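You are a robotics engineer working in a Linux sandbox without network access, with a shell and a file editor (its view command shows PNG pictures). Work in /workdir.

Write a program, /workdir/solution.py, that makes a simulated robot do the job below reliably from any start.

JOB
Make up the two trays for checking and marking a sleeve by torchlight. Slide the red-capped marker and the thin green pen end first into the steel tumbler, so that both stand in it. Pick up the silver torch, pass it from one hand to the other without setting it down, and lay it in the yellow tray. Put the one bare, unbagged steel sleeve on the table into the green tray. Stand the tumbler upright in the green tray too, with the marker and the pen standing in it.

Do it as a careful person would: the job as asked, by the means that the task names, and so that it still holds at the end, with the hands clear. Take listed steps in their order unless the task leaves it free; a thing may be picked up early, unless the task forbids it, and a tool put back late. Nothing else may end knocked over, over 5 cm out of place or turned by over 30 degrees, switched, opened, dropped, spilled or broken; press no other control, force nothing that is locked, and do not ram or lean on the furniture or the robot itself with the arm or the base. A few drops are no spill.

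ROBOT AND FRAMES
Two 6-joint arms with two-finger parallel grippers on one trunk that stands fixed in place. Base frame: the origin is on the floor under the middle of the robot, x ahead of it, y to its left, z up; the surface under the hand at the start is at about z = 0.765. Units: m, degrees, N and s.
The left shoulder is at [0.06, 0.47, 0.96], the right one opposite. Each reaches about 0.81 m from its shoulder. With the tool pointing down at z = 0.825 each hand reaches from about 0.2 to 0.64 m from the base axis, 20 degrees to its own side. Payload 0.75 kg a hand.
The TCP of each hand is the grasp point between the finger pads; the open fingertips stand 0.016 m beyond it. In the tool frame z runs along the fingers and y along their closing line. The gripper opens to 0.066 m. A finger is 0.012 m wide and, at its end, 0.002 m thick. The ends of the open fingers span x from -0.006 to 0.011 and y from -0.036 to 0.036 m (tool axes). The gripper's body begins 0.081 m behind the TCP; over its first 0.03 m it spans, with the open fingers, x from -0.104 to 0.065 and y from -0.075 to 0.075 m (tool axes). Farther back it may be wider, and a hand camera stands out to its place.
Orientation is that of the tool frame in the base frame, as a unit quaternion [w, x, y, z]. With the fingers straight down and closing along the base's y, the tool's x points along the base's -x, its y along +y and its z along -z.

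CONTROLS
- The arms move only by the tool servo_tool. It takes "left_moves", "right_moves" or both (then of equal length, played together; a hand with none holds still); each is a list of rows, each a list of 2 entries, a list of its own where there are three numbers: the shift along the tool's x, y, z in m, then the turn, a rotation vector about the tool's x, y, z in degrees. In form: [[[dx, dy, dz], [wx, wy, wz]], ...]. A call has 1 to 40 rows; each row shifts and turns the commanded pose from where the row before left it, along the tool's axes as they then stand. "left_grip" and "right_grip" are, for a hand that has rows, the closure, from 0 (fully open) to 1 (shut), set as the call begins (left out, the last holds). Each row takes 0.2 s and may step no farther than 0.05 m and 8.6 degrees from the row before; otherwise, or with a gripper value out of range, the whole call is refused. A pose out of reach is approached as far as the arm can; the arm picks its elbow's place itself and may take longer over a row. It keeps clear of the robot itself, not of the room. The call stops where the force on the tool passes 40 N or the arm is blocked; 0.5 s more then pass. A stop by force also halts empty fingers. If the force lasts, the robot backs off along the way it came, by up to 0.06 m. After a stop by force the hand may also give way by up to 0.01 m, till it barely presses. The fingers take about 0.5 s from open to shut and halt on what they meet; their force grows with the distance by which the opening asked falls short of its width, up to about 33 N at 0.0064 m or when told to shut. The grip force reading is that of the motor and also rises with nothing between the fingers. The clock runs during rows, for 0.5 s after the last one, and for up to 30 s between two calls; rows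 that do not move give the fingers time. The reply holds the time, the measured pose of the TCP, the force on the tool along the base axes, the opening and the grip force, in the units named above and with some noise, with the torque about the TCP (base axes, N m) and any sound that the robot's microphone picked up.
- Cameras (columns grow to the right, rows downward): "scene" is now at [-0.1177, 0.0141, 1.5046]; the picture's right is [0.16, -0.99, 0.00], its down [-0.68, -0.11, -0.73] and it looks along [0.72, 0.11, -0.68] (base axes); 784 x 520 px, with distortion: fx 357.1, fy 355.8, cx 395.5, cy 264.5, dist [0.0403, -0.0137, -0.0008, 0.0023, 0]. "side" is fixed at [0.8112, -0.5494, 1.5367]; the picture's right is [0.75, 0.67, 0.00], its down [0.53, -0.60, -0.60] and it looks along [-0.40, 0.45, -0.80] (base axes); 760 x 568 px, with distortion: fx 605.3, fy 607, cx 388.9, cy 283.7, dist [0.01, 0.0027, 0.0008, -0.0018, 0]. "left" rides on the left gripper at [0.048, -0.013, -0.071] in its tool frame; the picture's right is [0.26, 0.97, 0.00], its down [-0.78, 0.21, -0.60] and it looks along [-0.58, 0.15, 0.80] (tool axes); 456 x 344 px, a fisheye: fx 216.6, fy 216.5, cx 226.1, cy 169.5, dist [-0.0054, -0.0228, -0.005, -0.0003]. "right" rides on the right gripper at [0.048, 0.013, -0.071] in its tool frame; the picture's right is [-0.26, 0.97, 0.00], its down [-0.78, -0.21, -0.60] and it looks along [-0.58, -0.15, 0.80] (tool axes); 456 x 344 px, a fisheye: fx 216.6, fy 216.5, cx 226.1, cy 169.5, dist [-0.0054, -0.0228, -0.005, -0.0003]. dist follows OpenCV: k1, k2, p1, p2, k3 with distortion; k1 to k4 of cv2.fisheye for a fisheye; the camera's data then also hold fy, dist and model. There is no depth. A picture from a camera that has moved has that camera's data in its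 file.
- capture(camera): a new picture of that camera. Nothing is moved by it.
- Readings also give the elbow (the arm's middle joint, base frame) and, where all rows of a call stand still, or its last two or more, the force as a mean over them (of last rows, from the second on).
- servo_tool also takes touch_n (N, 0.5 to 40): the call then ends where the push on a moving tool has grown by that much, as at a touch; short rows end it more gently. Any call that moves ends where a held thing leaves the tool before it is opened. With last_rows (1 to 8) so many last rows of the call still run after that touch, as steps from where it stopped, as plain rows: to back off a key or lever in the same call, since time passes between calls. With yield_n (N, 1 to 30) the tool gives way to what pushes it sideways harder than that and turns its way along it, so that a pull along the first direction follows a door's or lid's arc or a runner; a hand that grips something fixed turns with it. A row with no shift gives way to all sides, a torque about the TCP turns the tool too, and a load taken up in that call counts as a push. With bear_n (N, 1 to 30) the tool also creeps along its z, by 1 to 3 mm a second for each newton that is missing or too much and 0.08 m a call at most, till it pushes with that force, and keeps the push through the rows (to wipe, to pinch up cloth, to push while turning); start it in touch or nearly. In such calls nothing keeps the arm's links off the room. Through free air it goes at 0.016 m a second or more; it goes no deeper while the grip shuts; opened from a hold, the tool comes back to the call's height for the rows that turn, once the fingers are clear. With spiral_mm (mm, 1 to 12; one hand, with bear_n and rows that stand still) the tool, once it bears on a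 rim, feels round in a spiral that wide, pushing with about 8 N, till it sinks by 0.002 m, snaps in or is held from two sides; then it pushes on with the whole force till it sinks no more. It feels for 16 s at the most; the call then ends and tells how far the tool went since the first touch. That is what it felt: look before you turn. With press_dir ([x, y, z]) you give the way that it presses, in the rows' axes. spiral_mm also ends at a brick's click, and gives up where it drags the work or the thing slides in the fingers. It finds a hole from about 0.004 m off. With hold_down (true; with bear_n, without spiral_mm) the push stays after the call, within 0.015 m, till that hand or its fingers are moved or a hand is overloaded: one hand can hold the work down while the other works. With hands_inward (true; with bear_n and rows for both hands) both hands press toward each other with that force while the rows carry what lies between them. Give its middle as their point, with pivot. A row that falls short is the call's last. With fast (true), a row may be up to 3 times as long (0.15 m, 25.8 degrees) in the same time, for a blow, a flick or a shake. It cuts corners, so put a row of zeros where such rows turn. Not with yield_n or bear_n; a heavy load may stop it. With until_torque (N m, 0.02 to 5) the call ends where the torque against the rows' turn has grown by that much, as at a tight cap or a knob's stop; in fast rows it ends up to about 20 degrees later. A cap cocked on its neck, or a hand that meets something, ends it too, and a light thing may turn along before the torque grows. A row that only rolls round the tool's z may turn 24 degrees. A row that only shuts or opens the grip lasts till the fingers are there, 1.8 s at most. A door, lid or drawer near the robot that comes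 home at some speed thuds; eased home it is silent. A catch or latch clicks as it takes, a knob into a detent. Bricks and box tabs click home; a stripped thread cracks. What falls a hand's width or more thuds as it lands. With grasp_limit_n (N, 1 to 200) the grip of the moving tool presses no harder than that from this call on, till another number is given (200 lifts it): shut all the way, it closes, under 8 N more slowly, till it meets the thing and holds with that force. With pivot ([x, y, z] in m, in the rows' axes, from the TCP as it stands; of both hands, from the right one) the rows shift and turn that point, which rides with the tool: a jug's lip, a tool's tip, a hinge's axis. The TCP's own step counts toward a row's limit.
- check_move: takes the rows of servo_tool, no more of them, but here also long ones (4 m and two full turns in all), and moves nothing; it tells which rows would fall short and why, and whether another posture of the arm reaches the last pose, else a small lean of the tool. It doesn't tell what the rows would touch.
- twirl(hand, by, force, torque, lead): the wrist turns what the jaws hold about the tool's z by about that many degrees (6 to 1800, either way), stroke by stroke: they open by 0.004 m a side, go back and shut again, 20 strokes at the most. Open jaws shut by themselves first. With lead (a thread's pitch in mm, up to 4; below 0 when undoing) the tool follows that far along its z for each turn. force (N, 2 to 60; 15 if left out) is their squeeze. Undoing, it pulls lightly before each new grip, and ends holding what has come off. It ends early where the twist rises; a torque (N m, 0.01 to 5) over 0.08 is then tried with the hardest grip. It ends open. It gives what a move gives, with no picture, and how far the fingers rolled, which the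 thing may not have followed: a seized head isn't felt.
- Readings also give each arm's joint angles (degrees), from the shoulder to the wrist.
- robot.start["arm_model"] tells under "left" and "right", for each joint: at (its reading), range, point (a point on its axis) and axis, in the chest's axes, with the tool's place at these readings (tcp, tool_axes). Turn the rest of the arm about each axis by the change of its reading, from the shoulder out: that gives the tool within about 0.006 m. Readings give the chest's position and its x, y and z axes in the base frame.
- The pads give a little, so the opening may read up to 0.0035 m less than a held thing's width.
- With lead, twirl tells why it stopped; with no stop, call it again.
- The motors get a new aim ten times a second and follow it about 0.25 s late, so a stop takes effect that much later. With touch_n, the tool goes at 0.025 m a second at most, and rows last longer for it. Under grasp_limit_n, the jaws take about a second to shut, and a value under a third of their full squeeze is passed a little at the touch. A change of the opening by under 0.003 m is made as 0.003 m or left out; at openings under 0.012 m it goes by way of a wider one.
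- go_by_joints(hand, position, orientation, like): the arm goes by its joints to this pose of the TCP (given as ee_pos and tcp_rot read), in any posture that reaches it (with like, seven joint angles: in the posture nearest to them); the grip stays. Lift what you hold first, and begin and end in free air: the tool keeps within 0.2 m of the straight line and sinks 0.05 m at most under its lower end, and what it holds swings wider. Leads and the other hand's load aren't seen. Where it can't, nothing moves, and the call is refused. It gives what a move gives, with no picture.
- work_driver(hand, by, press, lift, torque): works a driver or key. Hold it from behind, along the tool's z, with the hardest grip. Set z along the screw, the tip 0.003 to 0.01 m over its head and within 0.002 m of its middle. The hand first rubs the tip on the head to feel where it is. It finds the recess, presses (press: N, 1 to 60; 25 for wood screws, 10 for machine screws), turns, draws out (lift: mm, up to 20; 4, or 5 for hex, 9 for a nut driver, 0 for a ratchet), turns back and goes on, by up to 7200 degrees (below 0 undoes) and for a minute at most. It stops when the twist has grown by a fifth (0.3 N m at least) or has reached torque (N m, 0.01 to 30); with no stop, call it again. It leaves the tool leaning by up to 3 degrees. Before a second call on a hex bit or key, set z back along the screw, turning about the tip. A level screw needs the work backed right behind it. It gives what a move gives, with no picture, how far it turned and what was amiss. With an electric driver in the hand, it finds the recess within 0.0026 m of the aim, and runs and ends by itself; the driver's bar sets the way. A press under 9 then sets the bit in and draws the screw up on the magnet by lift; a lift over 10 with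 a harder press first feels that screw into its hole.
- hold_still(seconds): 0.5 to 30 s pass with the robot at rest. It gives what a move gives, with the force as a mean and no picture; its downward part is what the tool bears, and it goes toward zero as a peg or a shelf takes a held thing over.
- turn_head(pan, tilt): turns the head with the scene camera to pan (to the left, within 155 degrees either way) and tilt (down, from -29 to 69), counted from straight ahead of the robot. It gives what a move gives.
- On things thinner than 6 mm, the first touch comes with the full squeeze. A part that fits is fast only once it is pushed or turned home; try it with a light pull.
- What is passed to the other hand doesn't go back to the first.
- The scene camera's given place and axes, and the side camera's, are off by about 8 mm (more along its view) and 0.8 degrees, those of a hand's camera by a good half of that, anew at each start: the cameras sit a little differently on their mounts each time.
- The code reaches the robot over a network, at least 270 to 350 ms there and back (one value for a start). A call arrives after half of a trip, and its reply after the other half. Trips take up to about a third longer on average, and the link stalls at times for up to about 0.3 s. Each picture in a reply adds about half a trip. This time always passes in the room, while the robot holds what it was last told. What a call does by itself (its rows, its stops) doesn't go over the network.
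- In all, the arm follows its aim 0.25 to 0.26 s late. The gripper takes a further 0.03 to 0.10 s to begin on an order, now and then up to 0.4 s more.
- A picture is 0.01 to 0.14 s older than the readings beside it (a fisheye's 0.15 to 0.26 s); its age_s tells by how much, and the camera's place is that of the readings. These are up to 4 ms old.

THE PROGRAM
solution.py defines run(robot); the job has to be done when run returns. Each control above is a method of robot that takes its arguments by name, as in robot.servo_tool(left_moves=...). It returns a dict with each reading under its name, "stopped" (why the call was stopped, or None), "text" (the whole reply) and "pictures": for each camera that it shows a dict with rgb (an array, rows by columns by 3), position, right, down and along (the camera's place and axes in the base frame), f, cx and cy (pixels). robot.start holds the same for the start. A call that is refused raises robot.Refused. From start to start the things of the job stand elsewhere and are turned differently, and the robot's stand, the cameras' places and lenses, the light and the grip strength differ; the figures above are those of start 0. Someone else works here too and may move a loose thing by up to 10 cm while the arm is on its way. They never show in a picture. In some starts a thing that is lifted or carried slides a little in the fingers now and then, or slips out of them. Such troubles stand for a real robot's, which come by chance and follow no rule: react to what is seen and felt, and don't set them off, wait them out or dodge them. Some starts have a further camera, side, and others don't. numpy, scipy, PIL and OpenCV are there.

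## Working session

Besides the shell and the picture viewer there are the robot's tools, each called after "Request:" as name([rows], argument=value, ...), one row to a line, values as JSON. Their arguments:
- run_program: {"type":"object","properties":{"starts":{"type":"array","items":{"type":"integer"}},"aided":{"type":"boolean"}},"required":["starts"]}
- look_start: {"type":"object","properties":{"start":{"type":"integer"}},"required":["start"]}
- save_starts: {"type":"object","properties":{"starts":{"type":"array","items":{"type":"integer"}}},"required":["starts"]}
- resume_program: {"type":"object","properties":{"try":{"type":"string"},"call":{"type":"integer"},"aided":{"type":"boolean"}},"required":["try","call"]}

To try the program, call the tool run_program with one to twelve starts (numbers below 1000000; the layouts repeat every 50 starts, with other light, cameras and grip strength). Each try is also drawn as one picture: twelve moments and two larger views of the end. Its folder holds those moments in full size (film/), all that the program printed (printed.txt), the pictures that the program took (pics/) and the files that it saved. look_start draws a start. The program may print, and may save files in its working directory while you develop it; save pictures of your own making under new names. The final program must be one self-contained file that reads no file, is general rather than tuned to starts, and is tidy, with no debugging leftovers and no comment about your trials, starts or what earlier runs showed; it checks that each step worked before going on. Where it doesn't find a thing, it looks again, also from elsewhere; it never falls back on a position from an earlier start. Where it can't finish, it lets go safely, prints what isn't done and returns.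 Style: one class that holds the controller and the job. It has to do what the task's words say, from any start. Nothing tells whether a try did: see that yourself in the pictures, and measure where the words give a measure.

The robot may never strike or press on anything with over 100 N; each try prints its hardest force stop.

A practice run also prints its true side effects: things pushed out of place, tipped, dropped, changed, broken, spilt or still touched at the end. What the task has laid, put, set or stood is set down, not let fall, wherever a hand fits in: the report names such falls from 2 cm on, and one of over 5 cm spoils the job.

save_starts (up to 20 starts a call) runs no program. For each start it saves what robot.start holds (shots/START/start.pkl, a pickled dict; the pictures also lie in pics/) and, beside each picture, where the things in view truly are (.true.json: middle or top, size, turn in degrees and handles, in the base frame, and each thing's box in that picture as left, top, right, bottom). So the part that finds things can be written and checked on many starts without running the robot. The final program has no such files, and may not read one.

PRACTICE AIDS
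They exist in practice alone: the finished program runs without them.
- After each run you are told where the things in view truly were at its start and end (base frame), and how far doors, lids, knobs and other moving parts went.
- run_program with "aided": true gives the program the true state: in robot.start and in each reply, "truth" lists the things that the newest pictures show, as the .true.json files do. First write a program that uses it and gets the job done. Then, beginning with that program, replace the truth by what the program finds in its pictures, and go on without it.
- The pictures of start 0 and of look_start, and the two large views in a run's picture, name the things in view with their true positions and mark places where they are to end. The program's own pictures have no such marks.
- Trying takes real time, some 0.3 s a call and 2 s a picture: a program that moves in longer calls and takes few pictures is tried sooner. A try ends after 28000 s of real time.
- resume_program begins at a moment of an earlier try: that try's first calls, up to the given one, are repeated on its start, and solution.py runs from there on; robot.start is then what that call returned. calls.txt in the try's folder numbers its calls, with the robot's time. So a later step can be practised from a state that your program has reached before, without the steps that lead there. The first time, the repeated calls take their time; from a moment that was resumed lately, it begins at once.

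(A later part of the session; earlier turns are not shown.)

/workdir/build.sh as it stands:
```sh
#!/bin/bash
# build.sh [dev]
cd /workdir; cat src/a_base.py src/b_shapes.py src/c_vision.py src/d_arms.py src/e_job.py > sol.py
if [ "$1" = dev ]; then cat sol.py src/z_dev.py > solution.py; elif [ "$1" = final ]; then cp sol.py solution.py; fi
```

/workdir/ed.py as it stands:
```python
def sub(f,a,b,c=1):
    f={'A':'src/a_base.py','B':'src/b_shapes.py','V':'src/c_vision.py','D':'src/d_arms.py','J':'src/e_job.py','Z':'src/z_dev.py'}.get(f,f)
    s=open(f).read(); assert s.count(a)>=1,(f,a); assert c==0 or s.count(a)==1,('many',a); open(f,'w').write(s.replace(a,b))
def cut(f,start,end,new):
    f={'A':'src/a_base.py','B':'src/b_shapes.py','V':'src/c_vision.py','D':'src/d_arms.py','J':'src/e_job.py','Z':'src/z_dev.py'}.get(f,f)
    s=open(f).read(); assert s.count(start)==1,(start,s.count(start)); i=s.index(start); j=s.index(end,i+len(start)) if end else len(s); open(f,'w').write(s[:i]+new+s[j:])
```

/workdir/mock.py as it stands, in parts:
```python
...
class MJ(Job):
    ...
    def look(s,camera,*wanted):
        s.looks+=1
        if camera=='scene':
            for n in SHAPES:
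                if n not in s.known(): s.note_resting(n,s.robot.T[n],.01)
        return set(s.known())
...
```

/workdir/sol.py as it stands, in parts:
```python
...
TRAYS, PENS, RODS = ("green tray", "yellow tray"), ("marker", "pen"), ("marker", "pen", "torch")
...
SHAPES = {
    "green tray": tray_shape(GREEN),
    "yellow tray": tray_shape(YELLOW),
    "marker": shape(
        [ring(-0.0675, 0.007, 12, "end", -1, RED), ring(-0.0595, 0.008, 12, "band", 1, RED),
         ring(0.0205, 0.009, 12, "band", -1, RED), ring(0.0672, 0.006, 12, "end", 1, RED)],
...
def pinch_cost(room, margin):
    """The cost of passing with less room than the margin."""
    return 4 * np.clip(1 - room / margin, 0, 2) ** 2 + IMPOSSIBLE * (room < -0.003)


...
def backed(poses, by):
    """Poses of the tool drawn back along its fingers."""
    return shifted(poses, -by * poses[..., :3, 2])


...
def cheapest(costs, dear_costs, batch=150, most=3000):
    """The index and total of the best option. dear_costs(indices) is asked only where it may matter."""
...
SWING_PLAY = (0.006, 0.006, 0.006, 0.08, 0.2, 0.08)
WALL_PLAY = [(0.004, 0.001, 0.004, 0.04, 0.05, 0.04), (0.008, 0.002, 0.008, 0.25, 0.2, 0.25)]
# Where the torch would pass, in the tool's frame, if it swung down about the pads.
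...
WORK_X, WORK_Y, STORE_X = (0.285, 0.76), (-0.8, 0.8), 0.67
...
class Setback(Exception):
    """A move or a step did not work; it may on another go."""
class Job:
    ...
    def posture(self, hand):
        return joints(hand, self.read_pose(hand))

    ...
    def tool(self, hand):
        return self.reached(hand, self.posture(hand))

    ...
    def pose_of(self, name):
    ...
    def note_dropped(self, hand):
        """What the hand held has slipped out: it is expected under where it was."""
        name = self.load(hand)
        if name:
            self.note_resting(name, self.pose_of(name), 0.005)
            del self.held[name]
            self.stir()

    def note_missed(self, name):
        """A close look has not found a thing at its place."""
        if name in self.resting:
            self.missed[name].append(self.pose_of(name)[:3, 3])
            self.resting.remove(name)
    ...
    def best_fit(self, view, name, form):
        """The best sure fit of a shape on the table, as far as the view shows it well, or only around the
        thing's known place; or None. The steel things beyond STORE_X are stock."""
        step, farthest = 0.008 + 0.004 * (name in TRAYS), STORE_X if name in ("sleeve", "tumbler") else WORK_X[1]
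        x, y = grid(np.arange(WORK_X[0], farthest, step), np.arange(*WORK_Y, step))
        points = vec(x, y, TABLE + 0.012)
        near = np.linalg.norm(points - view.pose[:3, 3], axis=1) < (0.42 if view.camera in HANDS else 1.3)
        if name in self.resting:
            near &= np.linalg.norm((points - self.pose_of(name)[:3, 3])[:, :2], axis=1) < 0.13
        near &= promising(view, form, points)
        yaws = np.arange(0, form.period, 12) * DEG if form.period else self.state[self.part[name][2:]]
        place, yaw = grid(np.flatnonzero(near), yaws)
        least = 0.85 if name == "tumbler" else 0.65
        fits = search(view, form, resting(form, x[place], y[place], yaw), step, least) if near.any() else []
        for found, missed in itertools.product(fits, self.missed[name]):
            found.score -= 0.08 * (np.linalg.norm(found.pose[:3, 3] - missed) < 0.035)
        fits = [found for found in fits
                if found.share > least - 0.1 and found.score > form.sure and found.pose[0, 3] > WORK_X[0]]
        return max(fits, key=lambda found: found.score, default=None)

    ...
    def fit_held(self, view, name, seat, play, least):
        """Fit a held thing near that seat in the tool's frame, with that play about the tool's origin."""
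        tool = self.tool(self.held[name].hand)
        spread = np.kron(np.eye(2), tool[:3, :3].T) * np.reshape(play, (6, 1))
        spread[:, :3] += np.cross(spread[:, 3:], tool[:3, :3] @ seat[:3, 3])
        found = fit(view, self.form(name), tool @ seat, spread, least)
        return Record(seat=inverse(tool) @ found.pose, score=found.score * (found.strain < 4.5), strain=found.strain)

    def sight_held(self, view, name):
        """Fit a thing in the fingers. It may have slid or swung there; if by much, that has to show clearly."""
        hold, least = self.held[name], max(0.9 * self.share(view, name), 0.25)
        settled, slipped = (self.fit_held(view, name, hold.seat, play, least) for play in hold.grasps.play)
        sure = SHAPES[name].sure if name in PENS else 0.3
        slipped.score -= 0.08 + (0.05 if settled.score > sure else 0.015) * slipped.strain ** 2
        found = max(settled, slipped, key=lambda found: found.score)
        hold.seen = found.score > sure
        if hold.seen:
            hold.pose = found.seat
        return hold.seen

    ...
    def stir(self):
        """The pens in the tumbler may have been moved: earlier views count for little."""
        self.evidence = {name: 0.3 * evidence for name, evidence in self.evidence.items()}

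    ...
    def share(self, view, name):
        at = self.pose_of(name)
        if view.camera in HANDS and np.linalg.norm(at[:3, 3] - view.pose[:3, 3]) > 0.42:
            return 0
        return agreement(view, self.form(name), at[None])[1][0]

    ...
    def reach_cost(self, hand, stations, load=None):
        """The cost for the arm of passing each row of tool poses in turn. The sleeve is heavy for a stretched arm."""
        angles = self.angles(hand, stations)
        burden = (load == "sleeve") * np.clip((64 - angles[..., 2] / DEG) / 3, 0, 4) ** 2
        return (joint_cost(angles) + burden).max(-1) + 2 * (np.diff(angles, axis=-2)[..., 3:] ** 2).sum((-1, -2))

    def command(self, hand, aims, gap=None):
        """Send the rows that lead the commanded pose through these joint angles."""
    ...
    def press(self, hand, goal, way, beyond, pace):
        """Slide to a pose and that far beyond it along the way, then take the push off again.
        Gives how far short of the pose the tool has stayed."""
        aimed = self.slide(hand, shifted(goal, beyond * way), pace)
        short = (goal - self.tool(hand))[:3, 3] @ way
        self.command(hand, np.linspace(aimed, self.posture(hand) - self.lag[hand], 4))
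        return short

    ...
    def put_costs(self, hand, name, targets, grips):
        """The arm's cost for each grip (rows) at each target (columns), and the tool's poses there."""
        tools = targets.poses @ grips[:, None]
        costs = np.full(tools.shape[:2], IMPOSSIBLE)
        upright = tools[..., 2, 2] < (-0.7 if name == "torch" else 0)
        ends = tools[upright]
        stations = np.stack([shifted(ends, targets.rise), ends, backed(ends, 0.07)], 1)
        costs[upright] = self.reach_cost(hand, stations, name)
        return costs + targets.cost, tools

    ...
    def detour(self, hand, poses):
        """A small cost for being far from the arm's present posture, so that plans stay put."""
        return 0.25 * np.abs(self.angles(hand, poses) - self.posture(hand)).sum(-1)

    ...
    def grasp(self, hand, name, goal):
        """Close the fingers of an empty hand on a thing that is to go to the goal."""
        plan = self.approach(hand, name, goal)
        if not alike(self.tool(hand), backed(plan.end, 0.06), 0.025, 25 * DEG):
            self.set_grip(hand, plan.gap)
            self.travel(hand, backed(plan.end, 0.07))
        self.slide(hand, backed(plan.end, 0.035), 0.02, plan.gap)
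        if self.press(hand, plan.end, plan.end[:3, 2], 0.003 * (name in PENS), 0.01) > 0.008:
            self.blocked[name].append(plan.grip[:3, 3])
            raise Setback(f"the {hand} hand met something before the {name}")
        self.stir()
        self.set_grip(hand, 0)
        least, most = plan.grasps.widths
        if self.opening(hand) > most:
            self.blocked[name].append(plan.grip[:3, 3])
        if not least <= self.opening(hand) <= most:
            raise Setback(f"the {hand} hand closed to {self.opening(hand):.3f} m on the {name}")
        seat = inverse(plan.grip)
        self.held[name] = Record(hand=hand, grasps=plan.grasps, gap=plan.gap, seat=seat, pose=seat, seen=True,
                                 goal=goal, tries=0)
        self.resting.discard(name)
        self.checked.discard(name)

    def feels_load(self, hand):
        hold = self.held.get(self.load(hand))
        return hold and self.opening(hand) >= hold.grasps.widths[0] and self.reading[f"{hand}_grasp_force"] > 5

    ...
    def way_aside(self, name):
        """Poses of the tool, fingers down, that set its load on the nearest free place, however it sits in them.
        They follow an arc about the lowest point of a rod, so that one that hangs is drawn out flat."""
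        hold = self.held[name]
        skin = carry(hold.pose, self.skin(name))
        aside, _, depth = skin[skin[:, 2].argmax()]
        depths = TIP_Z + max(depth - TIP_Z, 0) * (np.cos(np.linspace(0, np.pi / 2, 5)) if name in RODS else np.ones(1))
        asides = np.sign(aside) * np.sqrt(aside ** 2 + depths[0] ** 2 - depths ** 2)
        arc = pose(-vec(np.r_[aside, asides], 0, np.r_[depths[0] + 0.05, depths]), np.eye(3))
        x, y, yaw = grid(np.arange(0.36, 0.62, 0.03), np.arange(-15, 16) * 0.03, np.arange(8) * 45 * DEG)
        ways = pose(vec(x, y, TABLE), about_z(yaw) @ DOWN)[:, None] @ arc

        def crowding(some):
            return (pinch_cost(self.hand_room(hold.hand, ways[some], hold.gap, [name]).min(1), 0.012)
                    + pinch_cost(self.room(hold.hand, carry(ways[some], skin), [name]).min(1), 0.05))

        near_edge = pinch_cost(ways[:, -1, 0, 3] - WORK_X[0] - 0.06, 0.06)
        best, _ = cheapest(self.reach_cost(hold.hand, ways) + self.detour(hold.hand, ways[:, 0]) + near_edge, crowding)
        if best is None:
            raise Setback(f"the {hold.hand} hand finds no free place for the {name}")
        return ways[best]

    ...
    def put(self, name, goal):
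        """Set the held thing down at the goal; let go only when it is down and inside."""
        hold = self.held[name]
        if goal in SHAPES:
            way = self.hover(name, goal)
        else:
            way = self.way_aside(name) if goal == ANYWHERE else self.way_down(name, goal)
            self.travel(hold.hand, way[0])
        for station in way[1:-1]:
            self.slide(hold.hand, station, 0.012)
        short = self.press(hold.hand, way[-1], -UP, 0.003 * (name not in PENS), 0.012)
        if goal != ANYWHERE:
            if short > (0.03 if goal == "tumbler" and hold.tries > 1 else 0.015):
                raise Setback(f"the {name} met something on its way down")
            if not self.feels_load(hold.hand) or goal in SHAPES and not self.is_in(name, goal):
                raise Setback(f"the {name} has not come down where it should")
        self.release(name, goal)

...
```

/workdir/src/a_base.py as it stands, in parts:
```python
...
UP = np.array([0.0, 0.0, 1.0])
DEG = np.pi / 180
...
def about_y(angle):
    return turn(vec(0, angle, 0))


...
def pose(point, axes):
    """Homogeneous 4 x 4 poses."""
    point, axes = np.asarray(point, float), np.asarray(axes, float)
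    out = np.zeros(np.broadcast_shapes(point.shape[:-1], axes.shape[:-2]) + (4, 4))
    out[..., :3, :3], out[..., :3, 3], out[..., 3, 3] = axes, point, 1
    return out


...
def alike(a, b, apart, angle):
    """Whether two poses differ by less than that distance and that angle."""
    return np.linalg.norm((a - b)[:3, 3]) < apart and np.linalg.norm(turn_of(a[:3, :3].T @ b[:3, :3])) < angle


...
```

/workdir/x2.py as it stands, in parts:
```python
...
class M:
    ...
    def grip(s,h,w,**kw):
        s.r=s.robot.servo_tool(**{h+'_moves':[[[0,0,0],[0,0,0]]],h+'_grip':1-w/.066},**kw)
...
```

```bash
cd /workdir; cp -r src src_old7; cat > e1.py <<'EOF'
from ed import *
sub(D,'WALL_PLAY = [(0.004, 0.001, 0.004, 0.04, 0.05, 0.04), (0.008, 0.002, 0.008, 0.25, 0.2, 0.25)]','WALL_PLAY = [(0.004, 0.001, 0.004, 0.04, 0.04, 0.04), (0.01, 0.002, 0.01, 0.06, 0.08, 0.06)]')
sub(J,'''        """Fit a thing in the fingers. It may have slid or swung there; if by much, that has to show clearly."""
        hold, least = self.held[name], max(0.9 * self.share(view, name), 0.25)
        settled, slipped = (self.fit_held(view, name, hold.seat, play, least) for play in hold.grasps.play)
''','''        """Fit a thing in the fingers. It may have slid or swung there; if by much, that has to show clearly.
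        A round wall that is gripped aslant tends to turn into line with the fingers."""
        hold, least = self.held[name], max(0.9 * self.share(view, name), 0.25)
        settled, slipped = (self.fit_held(view, name, hold.seat, play, least) for play in hold.grasps.play)
        slant = np.arctan2(hold.seat[0, 2], -hold.seat[2, 2]) * (hold.grasps.play is WALL_PLAY)
        for swing in np.linspace(0, slant, 1 + round(abs(slant) / (6 * DEG)))[1:]:
            turned = self.fit_held(view, name, pose(0 * UP, about_y(swing)) @ hold.seat, WALL_PLAY[0], least)
            turned.score -= 0.02 + 0.17 * abs(swing)
            settled = max(settled, turned, key=lambda found: found.score)
''')
sub(J,'''        step, farthest = 0.008 + 0.004 * (name in TRAYS), STORE_X if name in ("sleeve", "tumbler") else WORK_X[1]
''','''        like_stock = name == "sleeve" or name == "tumbler" and name not in self.resting
        step, farthest = 0.008 + 0.004 * (name in TRAYS), STORE_X if like_stock else WORK_X[1]
''')
sub(J,'''        self.command(hand, np.linspace(aimed, self.posture(hand) - self.lag[hand], 4))
''','''        if short > -beyond:
            self.command(hand, np.linspace(aimed, self.posture(hand) - self.lag[hand], 4))
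''')
sub(J,'''        upright = tools[..., 2, 2] < (-0.7 if name == "torch" else 0)
''','''        rising = tools[..., 2, 2]
        upright = rising < (np.maximum(rising.min(1, keepdims=True) + 0.03, -0.7) if name == "torch" else 0)
''')
sub(J,'''        if self.press(hand, plan.end, plan.end[:3, 2], 0.003 * (name in PENS), 0.01) > 0.008:
            self.blocked[name].append(plan.grip[:3, 3])
            raise Setback(f"the {hand} hand met something before the {name}")
        self.stir()
''','''        self.stir()
        if not alike(self.tool(hand), backed(plan.end, 0.035), 0.011, 10 * DEG) \\
                or self.press(hand, plan.end, plan.end[:3, 2], 0.003 * (name in PENS), 0.01) > 0.008:
            self.blocked[name].append(plan.grip[:3, 3])
            raise Setback(f"the {hand} hand met something before the {name}")
''')
sub(J,'''        near_edge = pinch_cost(ways[:, -1, 0, 3] - WORK_X[0] - 0.06, 0.06)
        best, _ = cheapest(self.reach_cost(hold.hand, ways) + self.detour(hold.hand, ways[:, 0]) + near_edge, crowding)
''','''        outlying = pinch_cost(ways[:, -1, 0, 3] - WORK_X[0] - 0.06, 0.06) + 60 * np.maximum(abs(y) - 0.24, 0)
        best, _ = cheapest(self.reach_cost(hold.hand, ways) + self.detour(hold.hand, ways[:, 0]) + outlying, crowding)
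''')
sub(J,'''            if not self.feels_load(hold.hand) or goal in SHAPES''','''            if name == "tumbler" and goal in TRAYS and name in self.look(hold.hand) \\
                    and self.pose_of(name)[2, 2] < np.cos(12 * DEG):
                raise Setback("the tumbler has come down leaning")
            if not self.feels_load(hold.hand) or goal in SHAPES''')
EOF
python e1.py; awk 'length>120' src/[a-e]*.py; ./build.sh; cat mock.py | head -60; cat src/a_base.py | sed -n 1,94p
```

```text
from ev0 import *
import sol
VERB=len(sys.argv)>2
class Refused(Exception): pass
class Mock:
    Refused=Refused
    def __init__(s,st):
        s.start=pickle.load(open(f'shots/{st}/start.pkl','rb')); s.T=start_truth(st); s.r={k:v for k,v in s.start.items() if k!='pictures'}; s.t=0; s.n=0; s.cmd={}; s.min={}
    def turn_head(s,pan,tilt): s.r=dict(s.r); s.r['head pan, tilt']=[pan,tilt]; return s.r
    def servo_tool(s,**k):
        j=s.job; s.r=dict(s.r); s.n+=1
        for h in HANDS:
            if h+'_moves' not in k: continue
            rows=np.array(k[h+'_moves'],float); s.t+=.2*len(rows)+.9
            assert np.linalg.norm(rows[:,0],axis=1).max()<=.05 and np.linalg.norm(rows[:,1],axis=1).max()<=8.6,rows
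            if h not in s.cmd: s.cmd[h]=forward(h,joints(h,j.read_pose(h))-(LAG_RISING+LAG_FALLING)/2)
            P=[]
            for d,w in rows: s.cmd[h]=s.cmd[h]@pose(d,turn(w*DEG)); P.append(s.cmd[h])
            q=joints(h,np.array(P))+j.lag[h]; P=forward(h,q)
            s.min['q']=min(s.min.get('q',(99,)),(round(np.minimum(q-LOWEST,HIGHEST-q).min()/DEG),int(np.minimum(q-LOWEST,HIGHEST-q).min(0).argmin()),j.now))
            if j.known() and j.free:
                n=j.load(h); room=j.hand_room(h,P,j.opening(h),[n])
                if n: room=np.minimum(room,j.room(h,carry(P@j.held[n].pose,j.skin(n)),[n]))
                k0=room.argmin(); room=room.min()
                if room<.012 and VERB: print('   ',round(room*1000),j.now,h[0],j.why,f'{k0}/{len(P)}',n,P[k0][:3,3].round(3).tolist())
                s.min['room']=min(s.min.get('room',(99,)),(round(room*1000),j.now,h[0],j.why,f'{k0}/{len(P)}',bool(n)))
            s.r[h+'_ee_pos']=P[-1][:3,3]; s.r[h+'_tcp_rot']=np.roll(Rotation.from_matrix(P[-1][:3,:3]).as_quat(),1)
            if h+'_grip' in k:
                g=k[h+'_grip']; s.r[h+'_grip_width']=(1-g)*WIDEST if g<1 else np.mean((RIGHTING if j.is_tipped(j.want) else GRASPS[j.want]).widths); s.r[h+'_grasp_force']=25*(g>=1)
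        return s.r
class MJ(Job):
    now='';free=0
    def __init__(s,r): super().__init__(r); r.job=s; s.out=[]; s.looks=0
    def calibrate(s,h): s.mount[h]=inverse(s.read_pose(h))@camera_pose(s.robot.start['pictures'][h])
    def look(s,camera,*wanted):
        s.looks+=1
        if camera=='scene':
            for n in SHAPES:
                if n not in s.known(): s.note_resting(n,s.robot.T[n],.01)
        return set(s.known())
    def last_look(s,h,n): return True
    def travel(s,*a,**k): s.free=1; s.why=sys._getframe(1).f_code.co_name+'<'+sys._getframe(2).f_code.co_name; super().travel(*a,**k); s.free=0
    def grasp(s,h,n,g): s.want=n; s.now=n; return super().grasp(h,n,g)
    def approach(s,h,n,g):
        p=super().approach(h,n,g); s.out.append(f"{h[0].upper()}{n[:3]}{'>M' if g==MIDDLE else ''} {p.cost:.0f}"); return p
    def inspect(s,h,n,near,*a):
        r=super().inspect(h,n,near,*a)
        if a and a[0] in('sleeve','tumbler','torch') and a[0] in s.held: s.out[-1]+=' h%.0f'%(1000*(carry(s.pose_of(a[0]),SHAPES[a[0]].skin)[:,2].min()-TABLE))
        return r
    def release(s,n,g): s.robot.T[n]=s.pose_of(n); super().release(n,g)
if __name__=='__main__':
  import traceback
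  for st in eval(sys.argv[1]):
    r=Mock(st); j=MJ(r); t0=time.time()
    sol.print=lambda *a: j.out.append(' '.join(map(str,a)))
    try: j.run()
    except Exception: j.out.append(traceback.format_exc()[-500:])
    print(st,' | '.join(j.out).replace('Done: both trays are made up.',''),'q',*r.min['q'],*(r.min['room'][:5] if r.min['room'][0]<10 else ''),flush=True)
"""Make up the two trays: pens into the tumbler, torch into the yellow tray,
sleeve and tumbler into the green tray.

The head camera finds the things, the hand cameras measure them from close by,
and one Kalman filter keeps their places together with the errors of the head
and of both hands. Every grasp is chosen from many by reach and clearance.
"""
import contextlib
import itertools
from types import SimpleNamespace as Record

import cv2
import numpy as np
from scipy.linalg import block_diag
from scipy.spatial import cKDTree
from scipy.spatial.transform import Rotation

TABLE = 0.765
UP = np.array([0.0, 0.0, 1.0])
DEG = np.pi / 180
HANDS = ("left", "right")


# ---------------------------------------------------------------- geometry

def unit(v):
    return v / (np.linalg.norm(v, axis=-1, keepdims=True) + 1e-12)


def vec(x, y, z):
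    """Vectors from three parts that are broadcast against each other."""
    return np.stack(np.broadcast_arrays(x, y, z), -1).astype(float)


def turn(rotvec):
    """Rotation matrices of rotation vectors."""
    rotvec = np.asarray(rotvec, float)
    return Rotation.from_rotvec(rotvec.reshape(-1, 3)).as_matrix().reshape(rotvec.shape + (3,))


def turn_of(axes):
    """Rotation vectors of rotation matrices."""
    return Rotation.from_matrix(axes).as_rotvec()


def about_x(angle):
    return turn(vec(angle, 0, 0))


def about_y(angle):
    return turn(vec(0, angle, 0))


def about_z(angle):
    return turn(vec(0, 0, angle))


def pose(point, axes):
    """Homogeneous 4 x 4 poses."""
    point, axes = np.asarray(point, float), np.asarray(axes, float)
    out = np.zeros(np.broadcast_shapes(point.shape[:-1], axes.shape[:-2]) + (4, 4))
    out[..., :3, :3], out[..., :3, 3], out[..., 3, 3] = axes, point, 1
    return out


def inverse(poses):
    back = np.swapaxes(poses[..., :3, :3], -1, -2)
    return pose(-(back @ poses[..., :3, 3:])[..., 0], back)


def carry(poses, points):
    """Points (n, 3), given in the frame of each pose, in the outer frame."""
    return points @ np.swapaxes(poses[..., :3, :3], -1, -2) + poses[..., None, :3, 3]


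def shifted(poses, by):
    return pose(poses[..., :3, 3] + by, poses[..., :3, :3])


def twisted(at, twists):
    """Poses after twists: each a shift and a turn about the pose's origin, in the base axes."""
    return pose(at[..., :3, 3] + twists[..., :3], turn(twists[..., 3:]) @ at[..., :3, :3])


def alike(a, b, apart, angle):
    """Whether two poses differ by less than that distance and that angle."""
    return np.linalg.norm((a - b)[:3, 3]) < apart and np.linalg.norm(turn_of(a[:3, :3].T @ b[:3, :3])) < angle


def grid(*ranges):
    """All combinations of the values, one array for each range."""
    return [part.ravel() for part in np.meshgrid(*ranges, indexing="ij")]

Traceback (most recent call last):
  File "/workdir/e1.py", line 2, in <module>
    sub(D,'WALL_PLAY = [(0.004, 0.001, 0.004, 0.04, 0.05, 0.04), (0.008, 0.002, 0.008, 0.25, 0.2, 0.25)]','WALL_PLAY = [(0.004, 0.001, 0.004, 0.04, 0.04, 0.04), (0.01, 0.002, 0.01, 0.06, 0.08, 0.06)]')
        ^
NameError: name 'D' is not defined
```

```bash
cd /workdir; cat ed.py; sed -i "s/^from ed import \*/from ed import *\nD='src\/d_arms.py'/" e1.py; python e1.py; awk 'length>120' src/[a-e]*.py; ./build.sh; diff src_old7/e_job.py src/e_job.py | wc -l; python mock.py "range(0,20,2)" > m1.txt & python mock.py "range(1,20,2)" > m2.txt; wait; cat m1.txt m2.txt | cut -c1-200
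```

```text
def sub(f,a,b,c=1):
    f={'A':'src/a_base.py','B':'src/b_shapes.py','V':'src/c_vision.py','D':'src/d_arms.py','J':'src/e_job.py','Z':'src/z_dev.py'}.get(f,f)
    s=open(f).read(); assert s.count(a)>=1,(f,a); assert c==0 or s.count(a)==1,('many',a); open(f,'w').write(s.replace(a,b))
def cut(f,start,end,new):
    f={'A':'src/a_base.py','B':'src/b_shapes.py','V':'src/c_vision.py','D':'src/d_arms.py','J':'src/e_job.py','Z':'src/z_dev.py'}.get(f,f)
    s=open(f).read(); assert s.count(start)==1,(start,s.count(start)); i=s.index(start); j=s.index(end,i+len(start)) if end else len(s); open(f,'w').write(s[:i]+new+s[j:])
0
0 Rmar 3 | Rpen 4 | Ltor 0 | Rtor 4 h19 | Lsle 4 h59 | Rtum>M 10 | Ltum 1 h55 |  q 6 1 pen
2 Rmar>M 5 | Lmar 2 | Lpen 3 | Ltor 0 | Rtor 5 h140 | Lsle 2 h99 | Ltum 6 h56 |  q 10 1 marker
4 Rmar 3 | Rpen 5 | Ltor 0 | Rtor 4 h44 | Lsle 1 h99 | Ltum 3 h59 |  q 10 1 pen
6 Rmar 2 | Rpen 3 | Ltor 0 | Rtor 3 h41 | Lsle 1 h59 | Ltum 1 h56 |  q 8 1 pen
8 Rmar 2 | Rpen 2 | Ltor 0 | Rtor 3 h41 | Lsle 2 h99 | Ltum 3 h59 |  q 7 2 pen
10 Rmar 3 | Rpen 3 | Ltor 0 | Rtor 3 h41 | Lsle 4 h59 | Ltum 2 h59 |  q 10 1 pen
12 Rmar 4 | Rpen 12 | Ltor 0 | Rtor 4 h44 | Lsle 1 h88 | Ltum 5 h57 |  q 7 1 marker
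14 Rmar 3 | Rpen 3 | Ltor 0 | Rtor 4 h44 | Lsle 1 h89 | Ltum 5 h59 |  q 6 1 pen
16 Rmar 3 | Rpen 5 | Ltor 0 | Rtor 4 h44 | Lsle 2 h99 | Ltum 5 h57 |  q 7 1 marker
18 Rmar 3 | Lpen 4 | Ltor 0 | Rtor 3 h41 | Lsle 1 h99 | Ltum 7 h59 |  q 7 1 marker
1 Rmar 7 | Rpen 3 | Ltor 0 | Rtor 4 h43 | Lsle 1 h99 | Ltum 2 h59 |  q 9 1 pen
3 Rmar 2 | Rpen 3 | Ltor 0 | Rtor 3 h19 | Lsle 4 h59 | Rtum>M 8 | Ltum 1 h56 |  q 7 2 tumbler
5 Rmar 5 | Rpen>M 2 | Lpen 2 | Ltor 0 | Rtor 4 h39 | Lsle 3 h99 | Ltum 9 h59 |  q 8 1 marker
7 Rmar 3 | Rpen 4 | Ltor 1 | Rtor 3 h42 | Lsle 3 h99 | Rtum>M 9 | Ltum 0 h94 |  q 8 2 tumbler
9 Rmar 4 | Rpen 6 | Ltor 0 | Rtor 4 h62 | Lsle 1 h50 | Ltum 1 h59 |  q 6 1 pen
11 Rmar 2 | Lpen 2 | Ltor 0 | Rtor 3 h41 | Lsle 0 h89 | Ltum 3 h59 |  q 7 1 marker
13 Rmar 3 | Rpen 7 | Ltor 0 | Rtor 3 h41 | Lsle 0 h88 | Ltum 1 h59 |  q 1 1 pen
15 Rmar 4 | Lpen 3 | Ltor 0 | Rtor 3 h41 | Lsle 1 h99 | Ltum 5 h57 |  q 7 5 pen
17 Rmar 3 | Rpen 7 | Ltor 0 | Rtor 4 h79 | Lsle 1 h99 | Ltum 3 h59 |  q 2 1 pen
19 Rmar 2 | Rpen 2 | Ltor 0 | Rtor 4 h59 | Lsle 3 h99 | Ltum 7 h57 |  q 8 1 penTraceback (most recent call last):
  File "/workdir/e1.py", line 4, in <module>
    sub(J,'''        """Fit a thing in the fingers. It may have slid or swung there; if by much, that has to show clearly."""
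        ^
NameError: name 'J' is not defined
```

```bash
cd /workdir; echo "A,B,V,D,J,Z='ABVDJZ'" >> ed.py; sed -i "/^D='src/d; /^sub(D,'WALL_PLAY/d" e1.py; python e1.py && { awk 'length>120' src/[a-e]*.py; ./build.sh; diff src_old7/e_job.py src/e_job.py | wc -l; diff src_old7/d_arms.py src/d_arms.py; python mock.py "range(0,8,2)" > m1.txt & python mock.py "range(1,8,2)" > m2.txt; wait; cat m1.txt m2.txt | cut -c1-200; ./build.sh dev; }
```

```text
44
133c133
< WALL_PLAY = [(0.004, 0.001, 0.004, 0.04, 0.05, 0.04), (0.008, 0.002, 0.008, 0.25, 0.2, 0.25)]
---
> WALL_PLAY = [(0.004, 0.001, 0.004, 0.04, 0.04, 0.04), (0.01, 0.002, 0.01, 0.06, 0.08, 0.06)]
0 Rmar 3 | Rpen 4 | Ltor 0 | Rtor 4 h19 | Lsle 4 h59 | Rtum>M 10 | Ltum 1 h55 |  q 6 1 pen
2 Rmar>M 5 | Lmar 2 | Lpen 3 | Ltor 0 | Rtor 5 h140 | Lsle 2 h99 | Ltum 6 h56 |  q 10 1 marker
4 Rmar 3 | Rpen 5 | Ltor 0 | Rtor 4 h44 | Lsle 1 h99 | Ltum 3 h59 |  q 10 1 pen
6 Rmar 2 | Rpen 3 | Ltor 0 | Rtor 3 h41 | Lsle 1 h59 | Ltum 1 h56 |  q 8 1 pen
1 Rmar 7 | Rpen 3 | Ltor 0 | Rtor 4 h43 | Lsle 1 h99 | Ltum 2 h59 |  q 9 1 pen
3 Rmar 2 | Rpen 3 | Ltor 0 | Rtor 3 h19 | Lsle 4 h59 | Rtum>M 8 | Ltum 1 h56 |  q 7 2 tumbler
5 Rmar 5 | Rpen>M 2 | Lpen 2 | Ltor 0 | Rtor 4 h39 | Lsle 3 h99 | Ltum 9 h59 |  q 8 1 marker
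7 Rmar 3 | Rpen 4 | Ltor 1 | Rtor 3 h42 | Lsle 3 h99 | Rtum>M 9 | Ltum 0 h94 |  q 8 2 tumbler
```

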